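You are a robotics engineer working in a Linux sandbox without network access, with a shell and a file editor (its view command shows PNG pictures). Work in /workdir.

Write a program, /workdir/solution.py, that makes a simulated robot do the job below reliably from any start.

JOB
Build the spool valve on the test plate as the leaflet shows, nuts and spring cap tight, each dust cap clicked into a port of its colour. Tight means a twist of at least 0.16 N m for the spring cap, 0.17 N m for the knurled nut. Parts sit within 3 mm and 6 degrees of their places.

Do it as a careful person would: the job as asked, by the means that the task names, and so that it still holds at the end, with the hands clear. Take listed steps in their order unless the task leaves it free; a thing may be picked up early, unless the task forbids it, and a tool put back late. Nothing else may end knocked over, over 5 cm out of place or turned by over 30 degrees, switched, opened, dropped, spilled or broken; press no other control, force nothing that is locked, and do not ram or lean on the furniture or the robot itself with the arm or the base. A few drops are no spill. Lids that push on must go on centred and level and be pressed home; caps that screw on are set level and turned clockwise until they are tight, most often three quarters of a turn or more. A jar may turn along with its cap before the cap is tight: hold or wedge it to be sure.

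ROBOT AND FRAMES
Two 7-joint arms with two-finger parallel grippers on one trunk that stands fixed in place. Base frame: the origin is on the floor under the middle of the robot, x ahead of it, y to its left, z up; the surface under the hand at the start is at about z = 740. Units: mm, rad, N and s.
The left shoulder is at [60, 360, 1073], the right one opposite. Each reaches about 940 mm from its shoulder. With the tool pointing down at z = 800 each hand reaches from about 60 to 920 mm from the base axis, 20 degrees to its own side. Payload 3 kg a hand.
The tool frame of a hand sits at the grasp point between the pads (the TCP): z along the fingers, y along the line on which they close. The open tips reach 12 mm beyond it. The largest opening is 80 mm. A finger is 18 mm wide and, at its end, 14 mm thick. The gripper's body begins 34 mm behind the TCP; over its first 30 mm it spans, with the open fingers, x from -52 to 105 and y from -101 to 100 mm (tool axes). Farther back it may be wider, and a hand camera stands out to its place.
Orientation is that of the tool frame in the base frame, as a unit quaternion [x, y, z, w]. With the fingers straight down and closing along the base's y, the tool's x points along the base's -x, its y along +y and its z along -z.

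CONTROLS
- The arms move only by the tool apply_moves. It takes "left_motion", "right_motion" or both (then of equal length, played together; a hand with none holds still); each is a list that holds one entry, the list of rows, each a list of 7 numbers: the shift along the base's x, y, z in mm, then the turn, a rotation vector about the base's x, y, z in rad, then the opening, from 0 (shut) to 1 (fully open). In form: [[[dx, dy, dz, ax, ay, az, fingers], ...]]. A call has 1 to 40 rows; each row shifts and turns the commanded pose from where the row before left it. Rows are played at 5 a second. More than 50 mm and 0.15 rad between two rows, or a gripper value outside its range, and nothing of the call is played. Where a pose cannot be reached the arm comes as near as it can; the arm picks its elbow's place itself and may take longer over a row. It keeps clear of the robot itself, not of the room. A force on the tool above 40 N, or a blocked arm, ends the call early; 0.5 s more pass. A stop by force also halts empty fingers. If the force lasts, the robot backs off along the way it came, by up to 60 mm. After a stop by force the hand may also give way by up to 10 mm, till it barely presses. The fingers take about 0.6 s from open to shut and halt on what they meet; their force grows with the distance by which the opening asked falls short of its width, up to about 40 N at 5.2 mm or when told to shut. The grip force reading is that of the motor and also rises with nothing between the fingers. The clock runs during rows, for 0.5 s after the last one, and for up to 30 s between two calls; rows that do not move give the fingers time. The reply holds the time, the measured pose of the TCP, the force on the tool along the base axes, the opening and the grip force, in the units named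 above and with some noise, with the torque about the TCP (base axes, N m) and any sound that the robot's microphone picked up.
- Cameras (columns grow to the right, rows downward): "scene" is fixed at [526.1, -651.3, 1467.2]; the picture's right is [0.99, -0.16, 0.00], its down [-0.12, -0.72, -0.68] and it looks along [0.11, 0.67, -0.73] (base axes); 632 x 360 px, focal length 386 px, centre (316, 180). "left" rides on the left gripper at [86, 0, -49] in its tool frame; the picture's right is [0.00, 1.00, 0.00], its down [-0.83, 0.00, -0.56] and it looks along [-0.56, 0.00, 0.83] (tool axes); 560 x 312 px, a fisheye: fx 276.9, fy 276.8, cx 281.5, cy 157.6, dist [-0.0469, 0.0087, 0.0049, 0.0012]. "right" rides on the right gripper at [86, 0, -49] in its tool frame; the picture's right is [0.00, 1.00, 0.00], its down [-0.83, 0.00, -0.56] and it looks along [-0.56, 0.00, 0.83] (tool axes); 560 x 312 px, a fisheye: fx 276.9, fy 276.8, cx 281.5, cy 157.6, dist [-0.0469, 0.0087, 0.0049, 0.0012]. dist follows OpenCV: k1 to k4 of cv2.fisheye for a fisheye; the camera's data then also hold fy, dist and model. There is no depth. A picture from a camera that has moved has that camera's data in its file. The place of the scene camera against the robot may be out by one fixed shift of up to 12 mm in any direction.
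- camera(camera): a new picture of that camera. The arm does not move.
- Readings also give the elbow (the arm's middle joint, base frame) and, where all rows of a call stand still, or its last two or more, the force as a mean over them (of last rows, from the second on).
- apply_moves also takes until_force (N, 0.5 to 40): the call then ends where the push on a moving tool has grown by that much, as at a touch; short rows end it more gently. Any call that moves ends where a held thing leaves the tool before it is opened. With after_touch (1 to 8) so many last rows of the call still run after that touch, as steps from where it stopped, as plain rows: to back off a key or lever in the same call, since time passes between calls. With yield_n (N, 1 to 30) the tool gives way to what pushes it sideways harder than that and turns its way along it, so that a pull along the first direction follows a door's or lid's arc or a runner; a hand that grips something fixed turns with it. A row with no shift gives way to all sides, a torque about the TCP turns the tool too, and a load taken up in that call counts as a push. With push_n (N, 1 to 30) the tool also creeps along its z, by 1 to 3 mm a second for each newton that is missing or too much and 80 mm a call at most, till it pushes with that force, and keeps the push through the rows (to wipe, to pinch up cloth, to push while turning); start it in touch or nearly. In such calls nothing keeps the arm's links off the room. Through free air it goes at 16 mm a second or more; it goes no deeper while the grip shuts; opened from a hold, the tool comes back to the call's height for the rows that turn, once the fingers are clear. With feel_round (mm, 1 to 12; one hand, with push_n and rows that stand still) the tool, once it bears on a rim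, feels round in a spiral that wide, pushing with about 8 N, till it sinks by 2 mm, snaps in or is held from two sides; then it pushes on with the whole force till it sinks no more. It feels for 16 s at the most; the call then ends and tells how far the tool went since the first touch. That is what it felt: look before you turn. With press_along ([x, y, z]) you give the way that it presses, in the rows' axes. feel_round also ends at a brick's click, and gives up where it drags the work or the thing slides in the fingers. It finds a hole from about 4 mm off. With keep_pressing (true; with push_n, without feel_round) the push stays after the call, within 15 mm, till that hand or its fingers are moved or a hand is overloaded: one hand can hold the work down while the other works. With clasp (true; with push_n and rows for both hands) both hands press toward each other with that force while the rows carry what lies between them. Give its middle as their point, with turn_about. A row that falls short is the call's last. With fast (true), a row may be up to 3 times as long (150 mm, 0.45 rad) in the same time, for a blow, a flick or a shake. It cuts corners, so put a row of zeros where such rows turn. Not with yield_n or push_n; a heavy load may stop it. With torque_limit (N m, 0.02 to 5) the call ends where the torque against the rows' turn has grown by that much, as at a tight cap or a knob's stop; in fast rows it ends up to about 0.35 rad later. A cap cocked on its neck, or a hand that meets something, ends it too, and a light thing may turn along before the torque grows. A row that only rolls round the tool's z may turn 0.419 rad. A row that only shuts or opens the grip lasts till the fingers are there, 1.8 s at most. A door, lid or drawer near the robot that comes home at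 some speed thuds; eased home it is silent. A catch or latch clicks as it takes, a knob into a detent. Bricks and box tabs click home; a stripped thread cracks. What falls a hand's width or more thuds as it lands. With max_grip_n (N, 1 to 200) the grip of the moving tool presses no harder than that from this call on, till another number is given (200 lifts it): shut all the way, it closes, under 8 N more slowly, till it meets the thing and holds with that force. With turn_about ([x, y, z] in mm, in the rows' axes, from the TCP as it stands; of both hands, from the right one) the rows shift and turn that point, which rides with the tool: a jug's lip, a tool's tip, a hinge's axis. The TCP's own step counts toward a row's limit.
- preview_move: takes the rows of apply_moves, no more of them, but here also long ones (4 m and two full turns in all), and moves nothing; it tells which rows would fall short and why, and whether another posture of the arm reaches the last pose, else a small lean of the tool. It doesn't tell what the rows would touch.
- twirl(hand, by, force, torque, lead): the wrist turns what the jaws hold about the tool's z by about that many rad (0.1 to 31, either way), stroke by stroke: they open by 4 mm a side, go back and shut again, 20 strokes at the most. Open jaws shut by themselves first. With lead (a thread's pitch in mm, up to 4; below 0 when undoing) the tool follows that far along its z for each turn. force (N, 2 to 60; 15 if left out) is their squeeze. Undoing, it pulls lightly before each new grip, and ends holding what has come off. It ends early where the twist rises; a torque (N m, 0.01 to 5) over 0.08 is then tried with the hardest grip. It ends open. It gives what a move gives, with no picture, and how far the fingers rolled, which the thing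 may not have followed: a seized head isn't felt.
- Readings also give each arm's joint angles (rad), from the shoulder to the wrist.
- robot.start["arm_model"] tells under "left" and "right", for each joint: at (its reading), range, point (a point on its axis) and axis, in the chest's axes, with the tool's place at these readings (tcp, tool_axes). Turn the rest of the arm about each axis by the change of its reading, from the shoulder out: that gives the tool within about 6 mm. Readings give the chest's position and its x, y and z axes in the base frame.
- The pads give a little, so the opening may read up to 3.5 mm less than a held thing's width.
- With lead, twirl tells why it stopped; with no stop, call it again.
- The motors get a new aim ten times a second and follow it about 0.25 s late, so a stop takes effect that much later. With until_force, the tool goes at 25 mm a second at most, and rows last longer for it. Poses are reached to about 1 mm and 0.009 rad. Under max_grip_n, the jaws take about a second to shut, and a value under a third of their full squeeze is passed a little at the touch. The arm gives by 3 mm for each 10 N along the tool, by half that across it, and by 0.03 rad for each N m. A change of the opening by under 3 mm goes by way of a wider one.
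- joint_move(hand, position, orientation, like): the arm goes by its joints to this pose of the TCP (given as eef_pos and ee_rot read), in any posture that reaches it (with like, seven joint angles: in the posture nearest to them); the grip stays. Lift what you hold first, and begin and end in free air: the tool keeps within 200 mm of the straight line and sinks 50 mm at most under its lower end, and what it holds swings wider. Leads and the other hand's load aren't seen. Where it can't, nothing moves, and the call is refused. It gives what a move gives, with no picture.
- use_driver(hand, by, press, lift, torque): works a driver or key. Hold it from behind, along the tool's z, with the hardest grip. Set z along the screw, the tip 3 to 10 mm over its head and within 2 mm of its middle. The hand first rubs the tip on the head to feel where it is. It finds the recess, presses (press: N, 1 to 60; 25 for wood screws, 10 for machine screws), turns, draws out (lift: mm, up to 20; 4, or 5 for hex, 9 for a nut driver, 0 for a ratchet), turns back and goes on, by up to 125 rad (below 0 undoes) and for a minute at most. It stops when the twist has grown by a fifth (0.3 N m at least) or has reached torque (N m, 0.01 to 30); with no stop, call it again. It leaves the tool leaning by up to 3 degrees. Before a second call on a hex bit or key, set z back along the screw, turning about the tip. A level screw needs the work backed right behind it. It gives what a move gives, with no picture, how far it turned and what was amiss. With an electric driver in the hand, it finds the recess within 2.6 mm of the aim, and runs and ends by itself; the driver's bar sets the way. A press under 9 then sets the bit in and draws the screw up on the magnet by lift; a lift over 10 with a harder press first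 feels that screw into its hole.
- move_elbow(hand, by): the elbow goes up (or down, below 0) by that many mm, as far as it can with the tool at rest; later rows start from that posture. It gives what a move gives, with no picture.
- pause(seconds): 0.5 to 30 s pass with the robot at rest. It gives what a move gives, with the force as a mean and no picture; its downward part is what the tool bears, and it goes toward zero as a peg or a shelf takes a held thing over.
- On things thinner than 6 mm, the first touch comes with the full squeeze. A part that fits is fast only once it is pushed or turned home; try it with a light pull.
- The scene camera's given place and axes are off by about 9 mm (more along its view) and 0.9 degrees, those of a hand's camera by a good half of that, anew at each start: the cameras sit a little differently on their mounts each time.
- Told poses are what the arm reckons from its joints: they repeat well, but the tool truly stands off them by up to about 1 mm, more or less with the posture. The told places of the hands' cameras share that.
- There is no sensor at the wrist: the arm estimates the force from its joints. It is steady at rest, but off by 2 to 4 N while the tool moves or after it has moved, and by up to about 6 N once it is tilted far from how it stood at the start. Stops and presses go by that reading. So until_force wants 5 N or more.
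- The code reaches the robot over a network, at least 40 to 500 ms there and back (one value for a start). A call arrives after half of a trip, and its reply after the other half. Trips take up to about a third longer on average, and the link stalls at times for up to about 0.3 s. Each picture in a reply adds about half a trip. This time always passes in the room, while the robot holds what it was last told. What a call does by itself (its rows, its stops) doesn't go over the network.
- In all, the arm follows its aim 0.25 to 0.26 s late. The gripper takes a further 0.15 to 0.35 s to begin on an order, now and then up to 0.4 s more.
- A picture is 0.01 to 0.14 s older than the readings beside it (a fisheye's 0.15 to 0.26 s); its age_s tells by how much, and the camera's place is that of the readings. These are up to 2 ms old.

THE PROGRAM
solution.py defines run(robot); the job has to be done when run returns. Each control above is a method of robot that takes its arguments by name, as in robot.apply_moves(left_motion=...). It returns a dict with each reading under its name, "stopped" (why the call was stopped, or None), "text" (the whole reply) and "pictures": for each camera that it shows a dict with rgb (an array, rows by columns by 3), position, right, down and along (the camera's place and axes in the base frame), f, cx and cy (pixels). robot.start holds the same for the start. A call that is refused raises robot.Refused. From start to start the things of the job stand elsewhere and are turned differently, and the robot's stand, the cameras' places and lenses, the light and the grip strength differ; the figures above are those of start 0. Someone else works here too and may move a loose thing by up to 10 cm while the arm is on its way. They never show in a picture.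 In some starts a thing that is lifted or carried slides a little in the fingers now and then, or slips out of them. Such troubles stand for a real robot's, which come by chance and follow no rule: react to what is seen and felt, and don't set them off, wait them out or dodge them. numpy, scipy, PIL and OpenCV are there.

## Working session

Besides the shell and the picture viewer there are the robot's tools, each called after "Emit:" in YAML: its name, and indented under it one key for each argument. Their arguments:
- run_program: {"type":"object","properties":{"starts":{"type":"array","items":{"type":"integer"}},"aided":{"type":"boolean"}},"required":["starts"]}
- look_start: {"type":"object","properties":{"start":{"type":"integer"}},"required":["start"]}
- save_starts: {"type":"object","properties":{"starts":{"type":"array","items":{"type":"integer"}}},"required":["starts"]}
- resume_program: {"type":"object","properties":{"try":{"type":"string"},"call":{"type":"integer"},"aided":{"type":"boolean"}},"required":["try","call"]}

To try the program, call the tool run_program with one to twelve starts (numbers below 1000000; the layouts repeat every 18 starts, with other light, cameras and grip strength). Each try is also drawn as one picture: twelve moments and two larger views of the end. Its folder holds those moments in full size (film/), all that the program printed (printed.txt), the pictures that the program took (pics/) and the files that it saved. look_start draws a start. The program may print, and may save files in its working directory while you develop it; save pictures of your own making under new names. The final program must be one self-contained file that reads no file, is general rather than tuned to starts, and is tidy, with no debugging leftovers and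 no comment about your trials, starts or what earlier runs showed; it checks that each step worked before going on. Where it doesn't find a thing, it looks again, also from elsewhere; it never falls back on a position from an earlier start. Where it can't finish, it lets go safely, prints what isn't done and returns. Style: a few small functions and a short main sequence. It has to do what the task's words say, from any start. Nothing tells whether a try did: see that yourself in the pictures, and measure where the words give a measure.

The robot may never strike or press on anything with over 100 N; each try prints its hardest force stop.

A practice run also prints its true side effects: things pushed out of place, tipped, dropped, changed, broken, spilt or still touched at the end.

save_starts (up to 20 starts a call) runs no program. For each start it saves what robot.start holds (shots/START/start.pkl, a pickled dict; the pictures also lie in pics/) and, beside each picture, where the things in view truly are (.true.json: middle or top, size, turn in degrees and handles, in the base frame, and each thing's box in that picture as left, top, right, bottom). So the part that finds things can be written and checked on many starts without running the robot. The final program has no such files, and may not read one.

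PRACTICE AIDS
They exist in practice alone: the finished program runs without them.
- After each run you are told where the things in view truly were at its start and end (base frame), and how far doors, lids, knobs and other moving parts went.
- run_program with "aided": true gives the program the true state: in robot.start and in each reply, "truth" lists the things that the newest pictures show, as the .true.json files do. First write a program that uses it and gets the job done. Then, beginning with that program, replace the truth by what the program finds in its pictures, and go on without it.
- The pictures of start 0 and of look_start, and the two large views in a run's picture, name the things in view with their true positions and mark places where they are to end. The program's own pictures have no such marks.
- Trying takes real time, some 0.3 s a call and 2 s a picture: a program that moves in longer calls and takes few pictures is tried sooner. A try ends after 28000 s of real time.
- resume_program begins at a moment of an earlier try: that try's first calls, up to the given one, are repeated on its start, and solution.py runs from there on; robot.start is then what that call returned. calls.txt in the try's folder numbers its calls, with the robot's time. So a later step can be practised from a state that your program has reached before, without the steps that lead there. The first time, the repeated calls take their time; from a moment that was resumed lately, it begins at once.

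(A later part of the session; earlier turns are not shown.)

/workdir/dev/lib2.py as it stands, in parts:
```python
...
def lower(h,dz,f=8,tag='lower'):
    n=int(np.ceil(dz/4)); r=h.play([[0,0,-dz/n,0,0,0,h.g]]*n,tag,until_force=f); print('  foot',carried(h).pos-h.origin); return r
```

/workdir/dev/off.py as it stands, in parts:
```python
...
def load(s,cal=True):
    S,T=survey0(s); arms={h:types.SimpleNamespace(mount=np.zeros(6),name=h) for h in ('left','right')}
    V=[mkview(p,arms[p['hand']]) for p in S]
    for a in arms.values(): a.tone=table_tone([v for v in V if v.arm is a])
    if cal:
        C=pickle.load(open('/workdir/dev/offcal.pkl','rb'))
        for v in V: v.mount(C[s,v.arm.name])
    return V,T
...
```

```bash
cd /workdir && sed -n 1120,1536p solution.py
```

```text
        if plan_step(cell, step, [move.goal], later):
            return move
    for spot, yaw in itertools.product([] if part.upright else spots[:12], (135, -135, 180)):
        rot = turned(yaw, 90)
        goal = Thing(part.kind, spot + UP * part.width / 2 - rot.apply(UP * part.height / 2), rot)
        move = complete(moves, goal, things)
        if move and complete(holds(cell, goal, things), Thing(part.kind, spot, turned(yaw)), things):
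            return move
    for move, spot in itertools.product([] if part.upright else moves, spots[:12]):
        shift = spot - [*part.middle[:2], part.skin()[:, 2].min()]
        if best_pose(move.arm, [move.grasp.shifted(shift + UP * 4)], 80, things)[1]:
            return move._replace(goal=Thing(part.kind, part.pos + shift, part.rot), release=move.grasp.shifted(shift))
    return None


def plan_room(cell, part, step):
    """A move that puts the part, or a neighbour that is in the way, where it is easier to take; or None."""
    things = cell.things
    neighbours = sorted(without(cell.loose, part), key=lambda other: other.distance(part.middle))
    for other in [part] + neighbours[:4]:
        things = without(things, other)
        if holds(cell, part, things) or holds(cell, part, things, askew=True):
            moves = holds(cell, other, cell.things) or holds(cell, other, cell.things, askew=True)
            return plan_aside(cell, moves, step if other is part else last_step(other.kind)) if moves else None
    return None


def plan_shove(cell, part):
    """A move that pushes a lying part along its length, with shut fingers, till it can be taken; or None."""
    others = without(cell.things, part)
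    for length, way in itertools.product((40, 80, 120, 160), part.axes[:, 2] * [[1, 1, 0], [-1, -1, 0]]):
        path = [Thing(part.kind, part.pos + way * far, part.rot) for far in range(0, length + 1, 20)]
        free = all(thing.distance(each.skin()).min() > -2.5 for thing in others for each in path)
        if np.linalg.norm(way) < 0.8 or not free or not holds(cell, path[-1], others):
            continue
        behind, heading = part.middle - way * (part.height / 2 + 19) + 7 * UP, np.degrees(np.arctan2(way[1], way[0]))
        for pitch, arm, turn in itertools.product((0, 25, -25, -45), cell.arms, (90, -90)):
            poses = [Pose(behind + way * far, heading + turn, pitch) for far in np.linspace(0, length + 5, 12)]
            if all(best_pose(arm, [pose], 0, others)[1] for pose in poses):
                return Move(0, arm, part, poses[0], path[-1], poses[-1])
    return None


def last_step(kind):
    return [step for step in STEPS if step.kind == kind][-1]


def awkward_part(cell, steps):
    """The first part that will be in the way, or cannot go straight to its place in its turn; and its step."""
    parts, built = list(cell.loose), []
    for step in steps:
        move = plan_step(cell, step, parts, cell.fixed + built + parts)
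        for part in parts:
            if not (move and part is move.part) and in_the_way(cell, step, part):
                return part, step if part.kind == step.kind else last_step(part.kind)
        if move:
            parts.remove(move.part)
        elif any(part.kind == step.kind for part in parts):
            return next(part for part in parts if part.kind == step.kind), step
        built.append(placed(step, cell.plate))
    return None


# ---------------------------------------------------------------- taking and setting down

def follow(grasp, before, after):
    """The grasp, moved along with the part."""
    turn = wrap(after.yaw - before.yaw)
    return Pose(after.middle + turned(turn).apply(grasp.pos - before.middle), grasp.yaw + turn, grasp.pitch)


def pick(cell, move):
    """Look at the part from close by and take hold of it."""
    arm, part, others = move.arm, move.part, without(cell.things, move.part)
    cell.use(arm)
    arm.grip(opening_for(in_hand(move.grasp, part)))
    arm.travel(move.grasp.shifted(UP * 80))
    views = [arm.look()]
    expected = Thing(part.kind, part.pos + UP * (arm.plate.pos[2] - 25 - TABLE), part.rot)
    seen = sighting(expected, views, others, [2, 2, 0])
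    if not seen:
        views = views_of(cell, part.middle, arm)
        seen = sighting(expected, views, others, [2, 2, 0])
        arm.travel(move.grasp.shifted(UP * 80))
    if not seen:
        cell.loose.remove(part)
        raise Trouble(f'the {part.kind} is not where it was')
    over = follow(move.grasp, part, seen).shifted(UP * 40)
    arm.move(over)
    arm.settle(over)
    if arm.descend(40, 7, step=4):
        cell.loose.remove(part)
        arm.rise(80)
        raise Trouble(f'the fingers met something at the {part.kind}')
    views.append(arm.look())
    seen, _ = fit(seen, views, motions([0.7, 0.7, 0.5], [0, 0, 2 * turns_matter(seen)]), others)
    arm.settle(follow(move.grasp, part, seen))
    arm.grip(0)
    cell.loose.remove(part)
    arm.held = in_hand(arm, seen)
    if not arm.holding():
        raise Trouble(f'the fingers did not shut on the {part.kind}')


def slid_down(arm, part, view):
    """The held part where the picture has it if it slid straight down at most, and how well its edges suit."""
    axes, things = arm.rot.as_matrix(), arm.cell.things
    shifts = np.array([axes[:, 1] * y / 2 - UP * drop / 2 for y in range(-3, 4) for drop in range(25)])
    slide = shifts[np.argmax(edge_score(part, [view], things, 1)(shifts) + 0.015 * shifts[:, 2])] * UP
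    part = Thing(part.kind, part.pos + slide * (slide[2] < -1.2), part.rot)
    return fit(part, [view], motions([0, 0.5, 0], [0, 0, 0.3 * (part.kind == 'body')], axes), things)


def slid_anyhow(arm, part, view):
    """The same, if it may have slid any way along the pads and swung between them."""
    axes, things, lever = arm.rot.as_matrix(), arm.cell.things, part.middle - arm.pos
    swings = range(-12, 13, 3) if part.height > 60 else [0]
    grid = np.array(list(itertools.product(range(-14, 15), range(-22, 3), swings)))
    turns = Rot.from_rotvec(np.outer(np.radians(grid[:, 2]), axes[:, 1]))
    shifts = grid[:, :2] @ [np.cross(axes[:, 1], UP), UP] + turns.apply(lever) - lever
    k = np.argmax(edge_score(part, [view], things, 1.2)(shifts, turns.as_matrix()) - 0.002 * np.abs(grid).sum(1))
    part = Thing(part.kind, part.middle + shifts[k] + turns[k].apply(part.pos - part.middle), turns[k] * part.rot)
    return fit(part, [view], motions([0.7, 0.5, 0.7], [0, 1, 0], axes), things)


def check_hold(arm, view):
    """See how the part lies in the fingers now; gives whether it can be put in like that."""
    part = from_hand(arm, arm.held)
    (near, edges), (far, better) = slid_down(arm, part, view), slid_anyhow(arm, part, view)
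    astray = better > edges + 0.12 and np.linalg.norm(far.middle - part.middle) > 5.5
    arm.held = in_hand(arm, far if astray else near)
    return not astray


def hover(arm, goal, yaw, height):
    """Bring the held part exactly over the goal."""
    for _ in range(4):
        now = from_hand(arm, arm.held)
        miss = goal.pos + UP * height - now.pos
        turn = 0 if goal.solids[0].round else wrap(2 * (goal.yaw - now.yaw)) / 2
        if np.linalg.norm(miss * [1, 1, 0.3]) < 0.4 and abs(turn) < 0.2:
            break
        pose = release_pose(arm.held, goal, arm.pose.yaw + turn if turn else yaw)
        arm.move(pose.shifted(UP * height), step=20)


def let_go(arm):
    arm.grip(opening_for(arm.held))
    arm.cell.call('pause', seconds=0.5)
    arm.held = None


def put_aside(cell, move):
    """Carry the held part to a free place on the table and set it down."""
    arm, goal = move.arm, move.goal
    arm.carry(move.release.shifted(UP * 9))
    arm.settle(move.release.shifted(UP * 9))
    if not arm.holding():
        raise Trouble(f'the {goal.kind} has slipped')
    arm.descend(min(12, arm.gaps(arm.pose, 0, [])[0] - 2), 6, step=1.2)
    let_go(arm)
    cell.loose.append(goal)
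    arm.rise(60)
    if not move.part.upright:
        examine(cell, goal)


def shove(cell, move):
    """Push the part along, and see where it has got to."""
    arm = move.arm
    cell.use(arm)
    arm.grip(0)
    arm.travel(move.grasp.shifted(UP * 40))
    arm.settle(move.grasp.shifted(UP * 40))
    if not arm.descend(40, 7, step=4):
        arm.play(arm.rows([move.release], step=5), until_force=12)
    cell.loose[cell.loose.index(move.part)] = move.goal
    arm.rise(60)
    examine(cell, move.goal)


def aim_at(cell, arm, step, view):
    """Where the step's place is as this picture shows it."""
    on_plate = step.kind == 'body' or any(step.place[:2])
    mark = arm.plate if on_plate else placed(STEPS[0], arm.plate)
    others = [t for t in cell.things if t.kind != mark.kind] + [from_hand(arm, arm.held)]
    seen, _ = fit(mark, [view], motions([0.8, 0.8, 0], [0, 0, 0.3 * on_plate]), others)
    return placed(step, seen)


def lower_into(arm, step, goal):
    """Lower the held part till it rests in its place; where it bears too early, feel for the way in."""
    def too_high():
        return from_hand(arm, arm.held).pos[2] - goal.pos[2] - (step.lands - step.place[2])

    play, enclosed = min(3, (step.meets - step.lands) / 2), False
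    for force in (8, 8, 15, 15, 15):
        arm.descend(too_high() + 4, force)
        if not arm.holding():
            raise Trouble(f'the {step.kind} has slipped')
        if too_high() < play + 4 * enclosed:
            return
        enclosed = bool(arm.play([[0] * 7] * 3, push_n=8, feel_round=3, press_along=[0, 0, -1]))
    raise Trouble(f'the {step.kind} does not go in')


def insert(cell, move, step):
    """Carry the held part to its place on the plate and put it in; gives that place."""
    arm, clear = move.arm, step.meets - step.place[2] + 6
    past_body = cell.plate.rot.apply([0, 0.55 * step.place[1], 0]) * (step.kind == 'nut')
    cell.clicked = False
    arm.carry(move.release.shifted(UP * (clear + 8) + past_body))
    view = arm.look()
    if not (arm.holding() and check_hold(arm, view)):
        raise Trouble(f'the {step.kind} has slipped')
    goal = aim_at(cell, arm, step, view)
    hover(arm, goal, move.release.yaw, clear)
    lower_into(arm, step, goal)
    return goal


# ---------------------------------------------------------------- making fast

NUT_TURNS, NUT_GRIP = 7.2, 30


def bears_twist(arm, angle, twist):
    """Whether the part between the open fingers stands up to that twist, within a turn of the hand by that angle."""
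    opening = arm.opening
    arm.play([[0] * 5 + [-0.03, opening / 80]] * 3)
    arm.grip(0, NUT_GRIP)
    stopped = arm.play([[0] * 5 + [-0.03, 0]] * int(angle / 0.03 - 3), torque_limit=twist)
    arm.grip(opening, NUT_GRIP)
    return 'torque' in (stopped or '')


def six_strokes(arm, angle, width):
    """Turn the part between the open fingers by that angle, six times over; gives by how many turns for certain."""
    opening = arm.opening
    forth, back = [[0] * 5 + [-angle / 2, 0]] * 2, [[0] * 5 + [angle / 2, opening / 80]] * 2
    arm.grip(0, NUT_GRIP)
    there = abs(arm.read('grip_width') - width) < 3
    done = there and not arm.play(([[0] * 7] + forth + [[0] * 6 + [opening / 80]] + back) * 6)
    arm.grip(opening, NUT_GRIP)
    if not there:
        raise Trouble('the nut has come off its stud')
    return done * 3 * angle / np.pi


def screw_nut(arm, step, goal):
    """Run the nut down its stud in short strokes, as the body leaves no room for more. Once it is home, the
    strokes tighten it till the pads slip."""
    middle = nut_pose(step, arm.plate)._replace(pos=goal.pos + UP * KINDS['nut'].grip)
    first, last = np.clip([STROKE, -STROKE], -172 - arm.roll(middle), 172 - arm.roll(middle))
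    angle, width, turns = np.radians(first - last), arm.held.width, 0
    arm.play([[0] * 5 + [np.radians(wrap(middle.yaw + last - arm.pose.yaw)) / 6, 0]] * 6)
    let_go(arm)
    for _ in range(30):
        arm.settle(middle._replace(yaw=middle.yaw + first))
        turns += six_strokes(arm, angle, width)
        if turns > NUT_TURNS and bears_twist(arm, angle, 0.18):
            return
    raise Trouble('the nut does not get tight')


def screw_cap(arm):
    for _ in range(6):
        text = arm.cell.call('twirl', hand=arm.name, by=12, force=15, lead=1.5, torque=0.3)['text']
        arm.opening, arm.held = float(arm.read('grip_width')), None
        if 'torque asked' in text:
            return
    raise Trouble('the spring cap does not get tight')


def press_home(arm):
    """Push the dust cap down till it has clicked."""
    for force in (20, 30):
        arm.descend(15, force, step=1)
        if arm.cell.clicked:
            return let_go(arm)
    raise Trouble(f'the {arm.held.kind} dust cap does not click in')


def make_fast(arm, step, goal):
    if step.kind == 'nut':
        screw_nut(arm, step, goal)
    elif step.kind == 'cap':
        screw_cap(arm)
    elif step.kind in COLOURED:
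        press_home(arm)
    else:
        let_go(arm)
    arm.rise(70)


def in_place(cell, step, views, height):
    """The step's part, if the pictures show it at its place with its foot no higher than that; else None."""
    plate = views[0].arm.plate
    seen = sighting(Thing(step.kind, plate.world([*step.place[:2], height]), plate.rot), views, cell.things, [1, 1, 2])
    if seen:
        x, y, z = plate.local(seen.pos) - step.place
        if np.hypot(x, y) < 3 and -5 < z < height - step.place[2] + 3.5:
            return seen
    return None


def confirm(cell, arm, step):
    """See the part at its place, from where the hand is or else from all round."""
    part, height = placed(step, cell.plate), step.place[2]
    if not in_place(cell, step, [arm.look()], height) and not in_place(cell, step, views_of(cell, part.middle), height):
        raise Trouble(f'the {step.kind} does not sit in its place')


# ---------------------------------------------------------------- the job

def empty_hands(cell, step):
    """Set down on the table what a hand still holds; what is fast stays where it is."""
    for arm in cell.arms:
        if arm.held and not arm.lift():
            let_go(arm)
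        elif arm.held:
            check_hold(arm, arm.look())
            move = plan_aside(cell, [Move(0, arm, from_hand(arm, arm.held), arm.pose)], step)
            if not move:
                raise Trouble(f'there is no room for the {arm.held.kind}')
            put_aside(cell, move)


def make_room(cell, steps):
    """Move the parts that could not go straight to their places when their turn comes."""
    for _ in range(10):
        awkward = awkward_part(cell, steps)
        if not awkward:
            return
        if move := plan_room(cell, *awkward):
            pick(cell, move)
            put_aside(cell, move)
        elif move := plan_shove(cell, awkward[0]):
            shove(cell, move)
        else:
            cell.loose.remove(awkward[0])
            raise Trouble(f'there is no way to take the {awkward[0].kind}')
        take_stock(cell)


def assemble(cell, step):
    """Put one part in, make it fast and see that it sits in its place."""
    move = step.kind not in cell.missing and plan_step(cell, step, cell.loose, cell.things)
    if not move:
        raise Trouble(f'the {step.kind} is not to be had')
    pick(cell, move)
    make_fast(move.arm, step, insert(cell, move, step))
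    confirm(cell, move.arm, step)


def finish_in_place(cell, step):
    """After a mishap the part may already be in its place: if so, make it fast there. Gives whether it was."""
    goal = placed(step, cell.plate)
    there = [part for part in cell.loose if part.kind == step.kind and goal.distance(part.middle) < 6]
    cell.loose = [part for part in cell.loose if part not in there]
    part = step.kind in cell.missing and in_place(cell, step, views_of(cell, goal.middle), step.lands)
    if not part:
        cell.loose += there
        return False
    if step.kind in THREADED + COLOURED:
        move = plan_step(cell, step, [part], cell.things)
        if not move:
            raise Trouble(f'there is no way to take the {step.kind}')
        cell.loose.append(part)
        pick(cell, move._replace(grasp=move.release.shifted(part.pos - goal.pos)))
        make_fast(move.arm, step, placed(step, move.arm.plate))
        confirm(cell, move.arm, step)
    return True


def persist(cell, steps):
    """Do the first of these steps; after a mishap, take stock and try again."""
    for failures in range(10):
        cell.failures = failures
        try:
            if failures or steps == STEPS:
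                empty_hands(cell, steps[0])
                take_stock(cell)
                if finish_in_place(cell, steps[0]):
                    return
                make_room(cell, steps)
            return assemble(cell, steps[0])
        except Trouble as trouble:
            print(f'Mishap: {trouble}.')
    raise Trouble(f'the {steps[0].kind} could not be put in')


def withdraw(cell, steps):
    """Take the hands home. What one still holds is first set down: on a free place, or else straight below."""
    with contextlib.suppress(Trouble):
        if steps:
            empty_hands(cell, steps[0])
    with contextlib.suppress(Trouble):
        for arm in cell.arms:
            if arm.held:
                arm.descend(arm.pos[2] - TABLE, 6)
                let_go(arm)
                arm.rise(70)
        cell.use(None)


def run(robot):
    cell, steps = Cell(robot), list(STEPS)
    try:
        survey(cell)
        while steps:
            persist(cell, steps)
            cell.fixed.append(placed(steps.pop(0), cell.plate))
        print('The valve is built.')
    except Trouble as trouble:
        print(f'Stopped, as {trouble}. Not done: {", ".join(step.kind for step in steps)}.')
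    withdraw(cell, steps)
```

```bash
cd /workdir && cat runs/039_start235/pics/935_right.json; echo; ls runs/039_start235/pics | grep png | tr '\n' ' '; echo; for s in $(seq 224 235); do echo $s $(grep twirl runs/039_start$s/calls.txt | tr '\n' ';') $(ls runs/039_start$s/pics | grep -c png); done
```

```text
{"position": [558.8, -138.1, 899.1], "right": [-0.9665, 0.2566, -0.0012], "down": [0.2112, 0.798, 0.5645], "along": [0.1458, 0.5453, -0.8254], "f": 276.9, "cx": 281.5, "cy": 157.6, "fy": 276.8, "dist": [-0.0469, 0.0087, 0.0049, 0.0012], "model": "fisheye", "age_s": 0.229}
000_left.png 000_right.png 000_scene.png 006_left.png 008_right.png 012_left.png 014_right.png 018_left.png 020_right.png 024_left.png 026_right.png 030_left.png 032_right.png 043_left.png 049_left.png 055_left.png 061_left.png 067_left.png 076_right.png 082_right.png 088_right.png 094_right.png 100_right.png 109_left.png 115_left.png 121_left.png 130_right.png 135_right.png 141_right.png 150_left.png 155_left.png 161_left.png 168_left.png 172_left.png 191_left.png 193_right.png 197_left.png 199_right.png 202_left.png 204_right.png 207_left.png 209_right.png 213_left.png 215_right.png 224_left.png 229_left.png 234_left.png 242_right.png 247_right.png 253_right.png 262_left.png 270_left.png 280_left.png 289_left.png 297_right.png 305_right.png 311_right.png 422_right.png 428_right.png 437_right.png 446_right.png 523_right.png 531_left.png 536_left.png 545_left.png 559_left.png 565_left.png 573_left.png 579_left.png 593_left.png 599_left.png 605_left.png 614_left.png 623_left.png 629_left.png 636_left.png 645_left.png 653_left.png 661_right.png 669_right.png 678_right.png 689_right.png 695_right.png 702_right.png 712_right.png 724_right.png 732_left.png 741_left.png 747_left.png 759_left.png 767_right.png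 775_right.png 784_right.png 803_left.png 805_right.png 808_left.png 810_right.png 813_left.png 815_right.png 818_left.png 820_right.png 823_left.png 825_right.png 834_left.png 836_right.png 839_left.png 841_right.png 844_left.png 846_right.png 849_left.png 851_right.png 855_left.png 857_right.png 865_right.png 870_right.png 875_right.png 881_right.png 888_right.png 900_right.png 906_right.png 915_right.png 923_right.png 935_right.png 
224 553 1111.9 s twirl;554 1162.0 s twirl; 90
225 455 1027.2 s twirl;456 1085.4 s twirl; 89
226 452 890.5 s twirl;453 940.3 s twirl; 86
227 515 1030.0 s twirl;516 1079.1 s twirl; 78
228 742 1543.7 s twirl;743 1591.3 s twirl; 116
229 829 1701.5 s twirl;830 1752.2 s twirl; 135
230 499 1112.8 s twirl;500 1165.3 s twirl; 73
231 518 1100.6 s twirl;519 1150.9 s twirl; 76
232 463 976.7 s twirl;464 1029.8 s twirl; 71
233 442 1077.8 s twirl;443 1116.6 s twirl; 71
234 459 1000.7 s twirl;460 1059.2 s twirl; 71
235 627 1386.7 s twirl;628 1437.6 s twirl; 123
```

```bash
cd /workdir && cat > dev/stages.py <<'EOF'
import json, glob, sys, numpy as np, cv2
V={224:(702,170),225:(651,21),226:(701,21),227:(651,-30),228:(701,-80),229:(752,-80),230:(651,-80),231:(751,-79),232:(701,-29),233:(651,-80),234:(651,-29),235:(652,20)}
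def rows(starts,name):
    out=[]
    for s in starts:
        P=np.array([*V[s],862.])
        crops=[]
        for f in sorted(glob.glob(f'runs/039_start{s}/pics/*.json')):
            if 'scene' in f or 'true' in f: continue
            c=json.load(open(f))
            e=np.array(c['position']); d=P-e
            x,y,z=[d@np.array(c[k]) for k in('right','down','along')]
            r=np.hypot(x,y); a=np.arctan2(r,z)
            dist=np.linalg.norm(d)
            if dist>260 or e[2]<930 or abs(np.hypot(d[0],d[1])-86)>25: continue
            u,v=c['f']*a*x/r+c['cx'],c['f']*a*y/r+c['cy']
            if not(40<u<520 and 10<v<305): continue
            im=cv2.imread(f[:-5]+'.png')
            h=int(277*42/dist)
            cr=cv2.getRectSubPix(im,(2*h,2*h),(float(u),float(v)))
            cr=cv2.resize(cr,(128,128),interpolation=cv2.INTER_CUBIC)
            cv2.putText(cr,f'{s}:{f.split("/")[-1][:3]}',(2,11),0,0.4,(0,0,255),1)
            crops.append(cr)
        crops=crops[-11:]
        crops+=[np.zeros((128,128,3),np.uint8)]*(11-len(crops))
        out.append(np.hstack(crops))
    cv2.imwrite(name,np.vstack(out))
rows(range(224,230),'dev/stages_a.png'); rows(range(230,236),'dev/stages_b.png')
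EOF
python3 dev/stages.py
```

```text
(no output)
```

View /workdir/dev/stages_a.png

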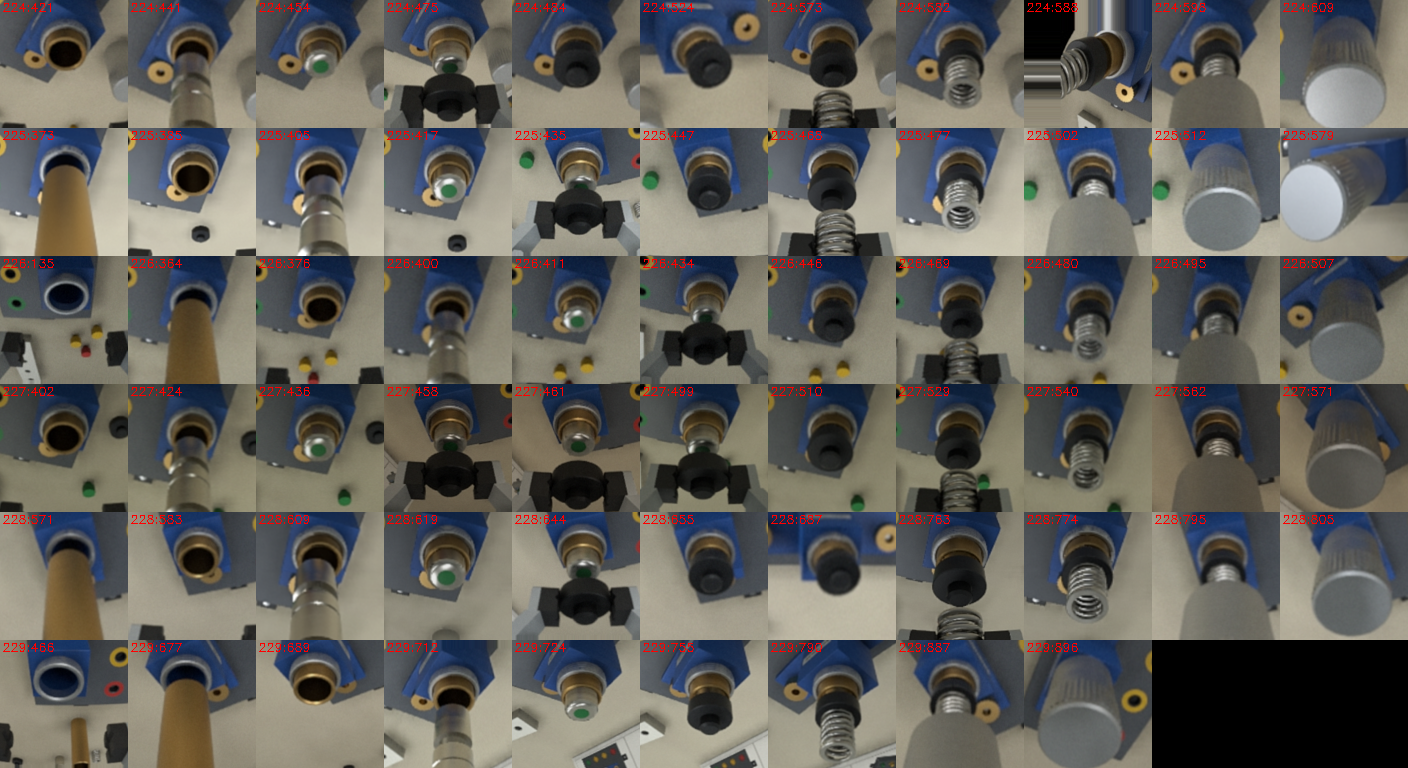

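View /workdir/dev/stages_b.png

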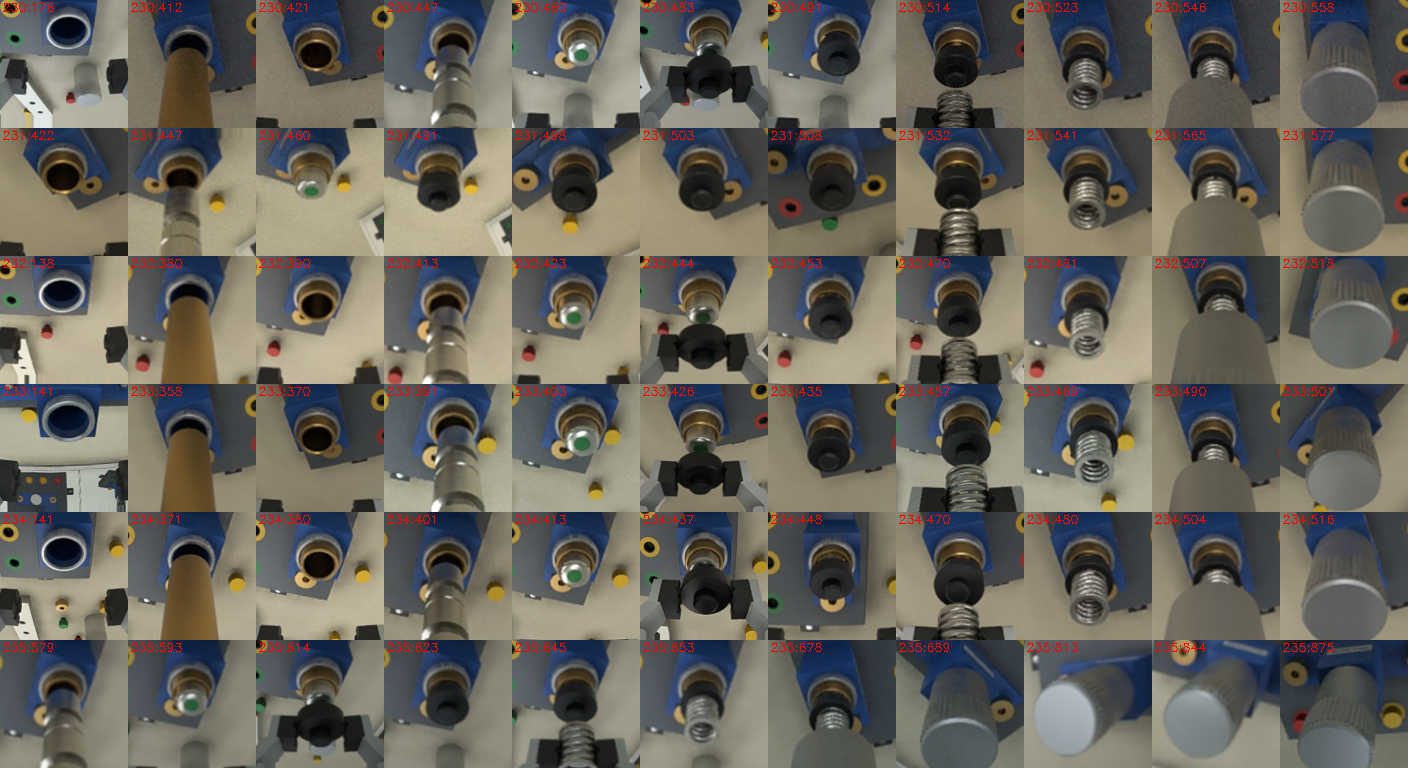

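```bash
cd /workdir && python3 - <<'EOF'
import cv2, numpy as np, json
fs=['767_right','775_right','784_right','803_left','805_right','865_right']
ims=[]
for f in fs:
    im=cv2.imread(f'runs/039_start235/pics/{f}.png'); cv2.putText(im,f,(5,15),0,0.5,(0,0,255),1); ims.append(im)
    print(f,json.load(open(f'runs/039_start235/pics/{f}.json'))['position'])
cv2.imwrite('dev/m235.png',np.vstack([np.hstack(ims[i:i+2]) for i in (0,2,4)]))
EOF
grep -n "STEPS = " -A 16 solution.py; sed -n 700,735p runs/039_start235/calls.txt
```

```text
767_right [673.9, -371.6, 872.3]
775_right [674.2, -370.7, 792.6]
784_right [533.1, -88.1, 830.4]
803_left [374.3, 339.6, 1053.2]
805_right [373.2, -109.2, 1053.4]
865_right [478.6, 44.9, 932.8]
987:STEPS = [Step('body', (0, 0, 0), 20, 0), Step('nut', (0, -STUD_Y, 10), 20, 17), Step('nut', (0, STUD_Y, 10), 20, 17),
988-         Step('sleeve', (0, 0, 0), 78, 2), Step('spool', (0, 0, 0), 88, 0), Step('seat', (0, 0, 93.5), 100, 93.5),
989-         Step('spring', (0, 0, 105), 112, 105), Step('cap', (0, 0, 68.5), 131, 74)]
990-STEPS += [Step(colour, (PORT_X, y, -9), 0, -8) for colour, y in PORTS]
991-COLOURED, THREADED = ('red', 'yellow', 'green'), ('nut', 'cap')
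992-STROKE = 23
993-
994-Move = namedtuple('Move', 'cost arm part grasp goal release', defaults=(None, None))
995-
996-
997-def placed(step, plate):
998-    return Thing(step.kind, plate.world(step.place), plate.rot)
999-
1000-
1001-def upright_grasps(part):
1002-    """Ways to hold an upright part by its top, each as a cost and the poses that give that hold."""
1003-    yaws = [np.arange(0, 360, 7.5)] if part.solids[0].round else part.yaw + np.array([[0], [90], [180], [270]])
700 1548.0 s pause
701 1548.1 s camera
702 1552.0 s apply_moves
703 1554.8 s joint_move
704 1556.1 s apply_moves
705 1557.0 s apply_moves
706 1559.5 s joint_move
707 1561.2 s apply_moves
708 1562.4 s pause
709 1562.6 s camera
710 1563.6 s apply_moves
711 1564.5 s apply_moves
712 1565.4 s apply_moves
713 1566.3 s apply_moves
714 1567.2 s apply_moves
715 1569.9 s apply_moves
716 1571.1 s pause
717 1571.3 s camera
718 1572.3 s apply_moves
719 1573.2 s apply_moves
720 1574.1 s apply_moves
721 1575.0 s apply_moves
722 1576.3 s apply_moves
723 1577.6 s apply_moves
724 1585.7 s apply_moves
725 1586.9 s pause
726 1587.1 s camera
727 1588.3 s apply_moves
728 1589.2 s apply_moves
729 1590.1 s apply_moves
730 1591.0 s apply_moves
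731 1593.5 s apply_moves
732 1596.5 s apply_moves
733 1600.2 s apply_moves
734 1601.9 s apply_moves
735 1603.1 s pause
```

View /workdir/dev/m235.png

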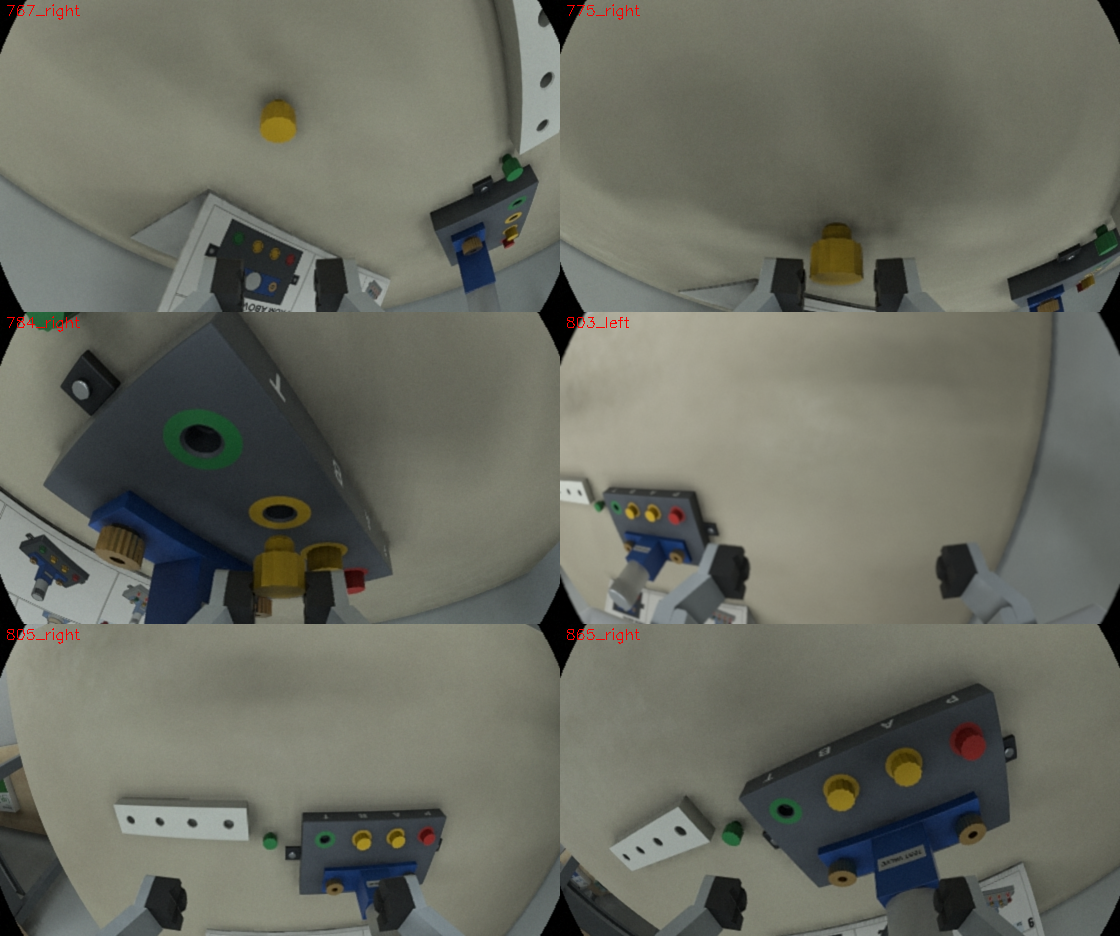

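```bash
cd /workdir && python3 - <<'EOF'
import cv2, numpy as np
ims=[]
for f in ['775_right','784_right']:
    im=cv2.imread(f'runs/039_start235/pics/{f}.png')[180:312,180:390]
    ims.append(cv2.resize(im,None,fx=3.3,fy=3.3,interpolation=cv2.INTER_CUBIC))
cv2.imwrite('dev/m235.png',np.hstack(ims))
EOF
sed -n 735,748p runs/039_start235/calls.txt; grep -n "^class Arm" solution.py; sed -n '/^class Arm/,/^# ----.*/p' solution.py
```

```text
735 1603.1 s pause
736 1604.1 s apply_moves
737 1606.0 s apply_moves
738 1608.3 s joint_move
739 1609.6 s apply_moves
740 1611.3 s apply_moves
741 1612.8 s apply_moves
742 1615.7 s apply_moves
743 1616.8 s pause
744 1617.0 s camera
745 1618.3 s pause
746 1618.5 s camera
747 1621.2 s apply_moves
748 1622.4 s pause
594:class Arm:
class Arm:
    """One arm, with its camera's calibration and the thing that it holds."""

    def __init__(self, cell, name, side):
        self.cell, self.name, self.side = cell, name, side
        self.shoulder = np.array([60, 360 * side, 1073])
        self.home = Pose(np.array([400.0, 390 * side, 1060]), 0, 0)
        self.mount, self.tone, self.plate = np.zeros(6), None, None
        self.opening, self.held, self.unreached = 80, None, []

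    def read(self, name):
        return np.array(self.cell.reading[f'{self.name}_{name}'], float)

    @property
    def pos(self):
        return self.read('eef_pos')

    @property
    def rot(self):
        return Rot.from_quat(self.read('ee_rot'))

    @property
    def pose(self):
        x, y, z = self.rot.as_matrix().T
        return Pose(self.pos, np.degrees(np.arctan2(-y[0], y[1])), np.degrees(np.arctan2(-x[2], -z[2])))

    def roll(self, pose):
        """How far the last joint stands from the middle of its range, which is 164 degrees either way."""
        x, y, _ = pose.pos - self.shoulder
        return wrap(pose.yaw - np.degrees(np.arctan2(y, x)) + 45 * self.side)

    def wrist(self, pose):
        along = pose.rot.apply(UP)
        flange = pose.pos - 207 * along
        back = np.cross(along, np.cross(self.shoulder - flange, along))
        return flange + 88 * back / np.linalg.norm(back)

    def spare_reach(self, pose):
        return 712 - np.linalg.norm(self.wrist(pose) - self.shoulder)

    def within_reach(self, pose):
        inward = (self.shoulder - pose.pos) * [1, 1, 0]
        return pose.shifted(inward / np.linalg.norm(inward) * 1.1 * max(0, 25 - self.spare_reach(pose)))

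    def strain(self, pose):
        """By about how many degrees the tool leans farther out than the forearm; the wrist bends little that way."""
        reach = (self.wrist(pose) - self.shoulder) * [1, 1, 0]
        length = np.linalg.norm(reach)
        return max(0, np.degrees(np.arcsin(pose.rot.apply(UP) @ reach / length)) - (length - 330) / 8)

    def effort(self, pose):
        """What speaks against working in this pose; infinite where the arm cannot."""
        spare = min(self.spare_reach(pose), self.spare_reach(pose.shifted(UP * 90)))
        hand, other_hand = pose.pos - np.outer([0, 207], pose.rot.apply(UP)), self.home.pos * [1, -1, 1]
        roll, across = abs(self.roll(pose)), np.linalg.norm((hand - other_hand)[:, :2], axis=1).min()
        if spare < 3 or roll > 156 or across < 270 or self.strain(pose) > 21:
            return np.inf
        return ((roll / 110) ** 4 + (roll / 150) ** 2 + max(0, 1 - spare / 50) + self.strain(pose) / 12
                + max(0, -self.side * pose.pos[1]) / 200 + 3 * (spare < 8) + 10 * sum(map(pose.near, self.unreached)))

    def gaps(self, pose, opening, things, held=None):
        """How near the hand, the wrist and what the hand holds come to the table and to each of the things."""
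        points = pose.pos + pose.rot.apply(np.vstack([hand_skin(opening)] + ([held.skin()] if held else [])))
        wrist = self.wrist(pose)
        bulge = 0.45 * np.cross(pose.rot.apply(UP), wrist - pose.pos)
        forearm = wrist + np.vstack([bulge, np.outer([0, 0.1, 0.2, 0.3], self.shoulder + 150 * UP - wrist)])
        gaps = [points[:, 2].min() - TABLE + 1]
        for thing in things:
            close = points[np.linalg.norm(points - thing.middle, axis=1) < thing.extent + 40]
            gaps.append(min(thing.distance(close).min(initial=40), thing.distance(forearm).min() - 95))
        return np.array(gaps)

    def between(self, start, goal, count):
        """Poses on the straight way, with the yaw turning the way that the last joint can."""
        turn = wrap(goal.yaw - start.yaw, self.roll(goal) - self.roll(start))
        shift, tilt = goal.pos - start.pos, goal.pitch - start.pitch
        return [Pose(start.pos + shift * t, start.yaw + turn * t, start.pitch + tilt * t)
                for t in np.arange(1, count + 1) / count]

    def rows(self, goals, step=48, at_least=1, angle=8):
        """Rows that lead from the measured pose through the goals."""
        rows, pose, rot = [], self.pose, self.rot
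        for goal in goals:
            end = self.between(pose, goal, 1)[0]
            turn = np.hypot(end.yaw - pose.yaw, end.pitch - pose.pitch)
            count = int(np.ceil(max(np.linalg.norm(goal.pos - pose.pos) / step, turn / angle, at_least)))
            for after in self.between(pose, goal, count):
                row = np.r_[after.pos - pose.pos, (after.rot * rot.inv()).as_rotvec()]
                cuts = int(np.linalg.norm(row[3:]) // 0.149) + 1
                rows += [[*row / cuts, self.opening / 80]] * cuts
                pose, rot = after, after.rot
        return rows

    def play(self, rows, **options):
        """Play the rows; gives why they were stopped, or None."""
        for first in range(0, len(rows), 40):
            motion = {f'{self.name}_motion': [np.array(rows[first:first + 40], float).tolist()]}
            if self.cell.call('apply_moves', **motion, **options)['stopped']:
                break
        return self.cell.reading['stopped']

    def move(self, *goals, step=48):
        """Go through the goals; an elbow that has swung out near something is then brought back on top."""
        stopped = self.play(self.rows(goals, step))
        if any(thing.distance(self.read('elbow')) < 175 for thing in self.cell.things):
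            self.cell.call('move_elbow', hand=self.name, by=150)
        if stopped or np.linalg.norm(self.pos - goals[-1].pos) > 12:
            self.unreached += [] if stopped else [goals[-1]]
            raise Trouble(f'the {self.name} arm did not get to {goals[-1].pos.round()}: {stopped}')

    def settle(self, goal):
        for _ in range(4):
            if np.linalg.norm((self.pos - goal.pos) * [1, 1, 0.5]) > 0.35 or abs(wrap(self.pose.yaw - goal.yaw)) > 0.3:
                self.move(goal, step=15)

    def free_height(self, pose, low, margin):
        """The lowest height of the pose, from that one up, at which the table is clear and all else that far away."""
        opening = round(max(self.opening, float(self.read('grip_width'))))
        for z in np.arange(low, 1150, 13):
            table, *others = self.gaps(pose.at_height(z), opening, self.cell.things, self.held)
            if table > 9.5 and all(gap > margin for gap in others):
                return z
        raise Trouble(f'there is no free way for the {self.name} arm')

    def route(self, *corners):
        """Poses through the corners, over what is in the way. A part stays low, so that it cannot fall far."""
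        way = [corners[0]]
        for corner in corners[1:]:
            turn = max(abs(self.roll(corner) - self.roll(way[-1])), abs(corner.pitch - way[-1].pitch))
            length = np.linalg.norm((corner.pos - way[-1].pos)[:2]) + 2 * turn
            way += self.between(way[-1], corner, int(length // (20 if self.held else 45)) + 1)
        heights = [self.free_height(pose, TABLE + 9 - from_hand(pose.at_height(0), self.held).skin()[:, 2].min(), 13)
                   if self.held else self.free_height(pose, max(880, pose.pos[2]), 22) for pose in way]
        return [pose.at_height(max(heights[max(0, k - 1):k + 2])) for k, pose in enumerate(way)]

    def carry(self, goal):
        """Take the held part to the goal, round things rather than over them. Tilting it swings the elbow,
        so that is done in stages."""
        if not self.lift():
            raise Trouble(f'the {self.held.kind} does not come along')
        bends, routes = [goal.shifted(by) for by in np.vstack([circle(7) * 100, circle(7) * -200])], []
        for bend in [goal] + [bend for bend in bends if self.effort(bend) < np.inf]:
            with contextlib.suppress(Trouble):
                routes.append(self.route(self.pose, bend, goal))
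        if not routes:
            self.unreached.append(goal)
            raise Trouble(f'there is no free way for the {self.held.kind}')
        lowest = min(pose.pos[2] for route in routes for pose in route)
        best = min(routes, key=lambda route: sum(pose.pos[2] - lowest + 10 for pose in route))
        for _, stage in itertools.groupby(best + [goal], key=lambda pose: round((pose.pitch - goal.pitch) / 8)):
            self.move(*stage, step=22)

    def travel(self, goal):
        """Take the empty hand to the goal. It goes by the joints, high up, since that keeps the elbow on top."""
        if self.pos[2] < HIGH - 5:
            self.move(*self.route(self.pose, self.pose._replace(pos=np.maximum(self.pos, [520, -np.inf, HIGH]))))
        over = goal.at_height(max(HIGH, goal.pos[2]))
        x, y, _ = over.pos - 207 * over.rot.apply(UP) - self.shoulder
        out, last = np.hypot(x, y) - 540, np.radians(self.side * self.roll(over) - 45)
        posture = [-self.side * np.arctan2(y, x), out / 330, 0, 2.2 - out / 390, 0, 1, last]
        with contextlib.suppress(Trouble):
            self.cell.call('joint_move', hand=self.name, position=over.pos.tolist(),
                           orientation=over.rot.as_quat().tolist(), like=np.array(posture).tolist())
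        self.move(*self.route(self.pose, goal.at_height(max(self.pos[2], goal.pos[2]))), goal)

    def descend(self, depth, force, step=2.0):
        """Go straight down, at most that far; gives whether something was in the way."""
        count = max(1, int(np.ceil(depth / step)))
        return bool(self.play([[0, 0, -depth / count, 0, 0, 0, self.opening / 80]] * count, until_force=force))

    def lift(self):
        """Pull lightly at the held part; gives whether it comes along."""
        return self.holding() and not self.play([[0, 0, 3, 0, 0, 0, 0]] * 3, until_force=15) and self.holding()

    def rise(self, height):
        self.move(self.pose.shifted(UP * 9), step=5)
        self.move(self.pose.shifted(UP * (height - 9)), step=30)

    def holding(self):
        """Whether the fingers stand as far apart as the held thing is wide."""
        width = self.read('grip_width')
        return abs(width - self.held.width + 0.7) < 3 if squarely(self.held) else width > 8

    def grip(self, opening, force=200):
        self.opening = opening
        self.play([[0] * 6 + [opening / 80]], max_grip_n=force)

    def look(self):
        self.cell.call('pause', seconds=0.5)
        picture = self.cell.robot.camera(camera=self.name)
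        return View(picture['pictures'][self.name], self, self.read('grip_width'))

    def aim(self, target, yaw, pitch, distance):
        """The pose in which the camera sees the target in the middle of its picture."""
        pose = Pose(target, yaw, pitch)
        return pose.shifted(-pose.rot.apply(np.array([86, 0, -49]) + np.array([-0.563, 0, 0.827]) * distance))


# ---------------------------------------------------------------- what stands where
```

View /workdir/dev/m235.png

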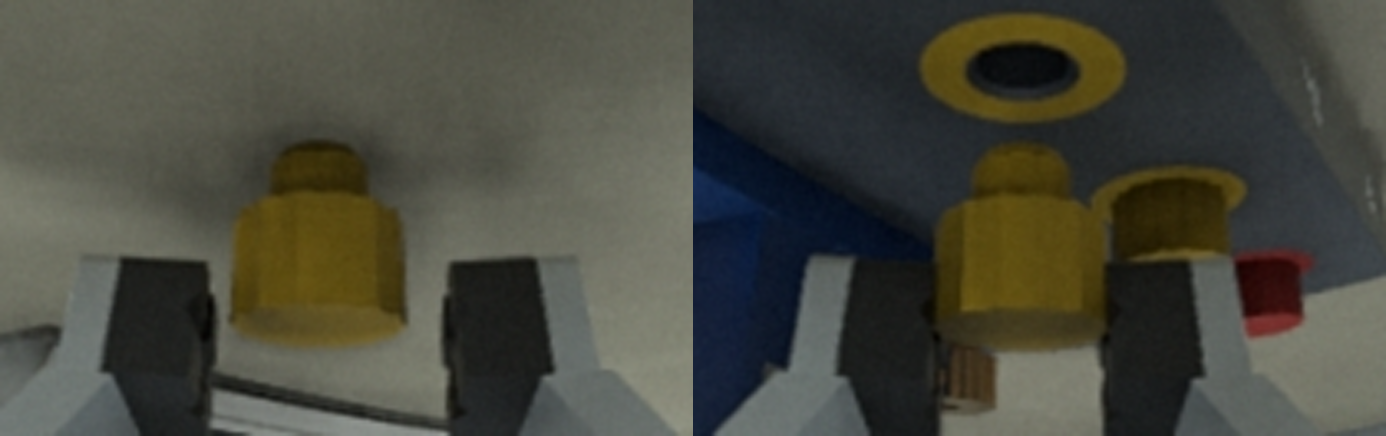

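```bash
cd /workdir && grep -n "def opening_for" -A 6 dev/final_039.py && grep -n "def call" -A 14 dev/final_039.py && cat > solution.py <<'EOF'
import numpy as np
def show(name, r):
    print(name, r['stopped'], 'pos', r['right_eef_pos'], 'F', r['right_ft_force'], 'T', r['right_torque'], 'w', r['right_grip_width'])
    print('   ', [l for l in r['text'].splitlines() if 'sound' in l.lower() or 'click' in l.lower()])
    return r
def run(robot):
    print(robot.start['text'][:900])
    show('start', robot.start)
    for force in (20, 30):
        r = show(f'press {force}', robot.apply_moves(right_motion=[[[0, 0, -1, 0, 0, 0, 0]] * 15], until_force=force))
        if 'click' in r['text']:
            break
    robot.camera(camera='right')
    o = 28 / 80
    show('open', robot.apply_moves(right_motion=[[[0] * 6 + [o]]], max_grip_n=200))
    show('pause', robot.pause(seconds=0.5))
    robot.camera(camera='right')
    show('rise', robot.apply_moves(right_motion=[[[0, 0, 4.5, 0, 0, 0, o]] * 2]))
    robot.camera(camera='right')
EOF
```

```text
563:def opening_for(held):
564-    """The opening in which the fingers go past the thing."""
565-    x, y, z = held.skin(3).T
566-    between = (np.abs(x) < 11) & (np.abs(z + 4) < 16)
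567-    return min(80, 9 + round(held.width if squarely(held) else 2 * np.abs(y[between]).max(initial=0)))
568-
569-
823:    def call(self, control, **arguments):
824-        try:
825-            self.reading = getattr(self.robot, control)(**arguments)
826-        except self.robot.Refused as refusal:
827-            raise Trouble(f'{control} was refused: {refusal}') from refusal
828-        self.clicked |= bool(re.search('heard:.*(snap|click)', self.reading['text']))
829-        return self.reading
830-
831-    def move_both(self, *goals):
832-        count = max(len(arm.rows([goal])) for arm, goal in zip(self.arms, goals))
833-        self.call('apply_moves', **{f'{arm.name}_motion': [np.array(arm.rows([goal], at_least=count)).tolist()]
834-                                    for arm, goal in zip(self.arms, goals)})
835-
836-    def use(self, arm):
837-        """Send every other arm home, out of this one's way."""
```

Emit:
resume_program:
  try: "039_start235"
  call: 731

```text
start 235: the program ran to its end; ended at 1605 s after 8 calls; force stops 0; side effects: none; picture: runs/040_start235/film.png
truly, at the start (base frame, mm): valve body middle [741.0, 303.0, 779.0], turned -55.0 degrees; bronze sleeve middle [681.0, 172.0, 784.0], turned 171.0 degrees; passed spool middle [487.0, 309.0, 790.0], turned -115.0 degrees; spring seat middle [773.0, 137.0, 750.0], turned -170.0 degrees; coil spring middle [557.0, 359.0, 753.0], turned -40.0 degrees; spring cap middle [703.0, -149.0, 775.0], turned -166.0 degrees; knurled nut middle [752.0, -22.0, 748.0], turned -160.0 degrees; knurled nut middle [387.0, -133.0, 748.0], turned -140.0 degrees; red dust cap middle [631.0, -336.0, 751.0], turned -180.0 degrees; yellow dust cap middle [462.0, 113.0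, 751.0], turned -88.0 degrees; yellow dust cap middle [733.0, -297.0, 751.0], turned -90.0 degrees; green dust cap middle [590.0, -127.0, 751.0], turned -81.0 degrees; plug holder middle [561.0, -255.0, 750.0], turned -90.0 degrees; leaflet middle [919.0, -51.0, 873.0], turned -88.0 degrees
truly, at the end (base frame, mm): valve body middle [652.0, 20.0, 804.0], turned -90.0 degrees; bronze sleeve middle [652.0, 20.0, 809.0], turned 160.0 degrees; passed spool middle [652.0, 20.0, 815.0], turned -139.0 degrees; coil spring middle [651.0, 20.0, 883.0], turned -59.0 degrees; spring cap middle [652.0, 20.0, 868.0], turned -149.0 degrees; knurled nut middle [651.0, 78.0, 783.0], turned -104.0 degrees; knurled nut middle [651.0, -38.0, 783.0], turned 49.0 degrees; red dust cap middle [581.0, 95.0, 767.0], turned -112.0 degrees; yellow dust cap middle [581.0, 45.0, 767.0], turned -50.0 degrees; yellow dust cap middle [581.0, -5.0, 767.0], turned -83.0 degrees; green dust cap middle [590.0, -127.0, 751.0], turned -81.0 degrees; plug holder middle [561.0, -255.0, 750.0], turned -90.0 degrees; leaflet middle [919.0, -51.0, 873.0], turned -88.0 degrees
t: 1593.5
left_eef_pos: [400.1, 389.2, 1059.5]
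left_ee_rot: [0.001, 1.0, 0.003, -0.002]
left_ft_force: [3.1, -0.6, -0.8]
left_torque: [0.11, 0.26, 0.15]
left_grip_width: 27.8
left_finger_force: 0.0
left_joint angles: [-0.084, -0.642, 0.0, 2.705, -0.007, 1.084, -0.082]
left_elbow: [-63.0, 349.8, 1376.0]
right_eef_pos: [581.7, -4.2, 784.2]
right_ee_rot: [-0.497, 0.857, 0.069, 0.114]
right_ft_force: [0.1, 0.3, 5.8]
right_torque: [0.15, -0.08, 0.15]
right_grip_width: 19.0
right_finger_force: 26.4
right_joint angles: [0.443, 0.656, 0.154, 2.039, 0.168, 0.222, -0.654]
right_elbow: [287.0, -238.0, 1273.9]
right joints allow a turn about the tool's z of: [3.316, -3.84]
chest position: [0.0, 0.0, 1073.0]
chest axes: [[1.0, 0.0, 0.0001], [0.0, 1.0, 0.0], [-0.0001, 0.0, 1.0]]
start None pos [581.7, -4.2, 784.2] F [0.1, 0.3, 5.8] T [0.15, -0.08, 0.15] w 19.0
    []
press 20 stopped in row 12 (right hand): the force on the tool changed by as much as was asked; the commanded pose now lies on the row's line, as far along as the tool got pos [581.5, -3.6, 781.9] F [-0.1, -0.1, -0.1] T [0.12, -0.05, 0.08] w 19.0
    []
press 30 None pos [581.8, -3.5, 780.6] F [-7.7, -1.8, 24.3] T [0.1, -0.07, 0.02] w 19.0
    []
open None pos [581.8, -3.5, 780.6] F [0.3, 0.8, -0.8] T [0.09, -0.12, 0.0] w 27.8
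    []
pause None pos [581.8, -3.5, 780.6] F [0.1, 0.9, -0.7] T [0.07, -0.14, 0.01] w 27.8
    []
rise None pos [581.7, -3.3, 779.0] F [2.2, 0.7, 4.2] T [0.02, 0.06, 0.11] w 28.0
    []
```

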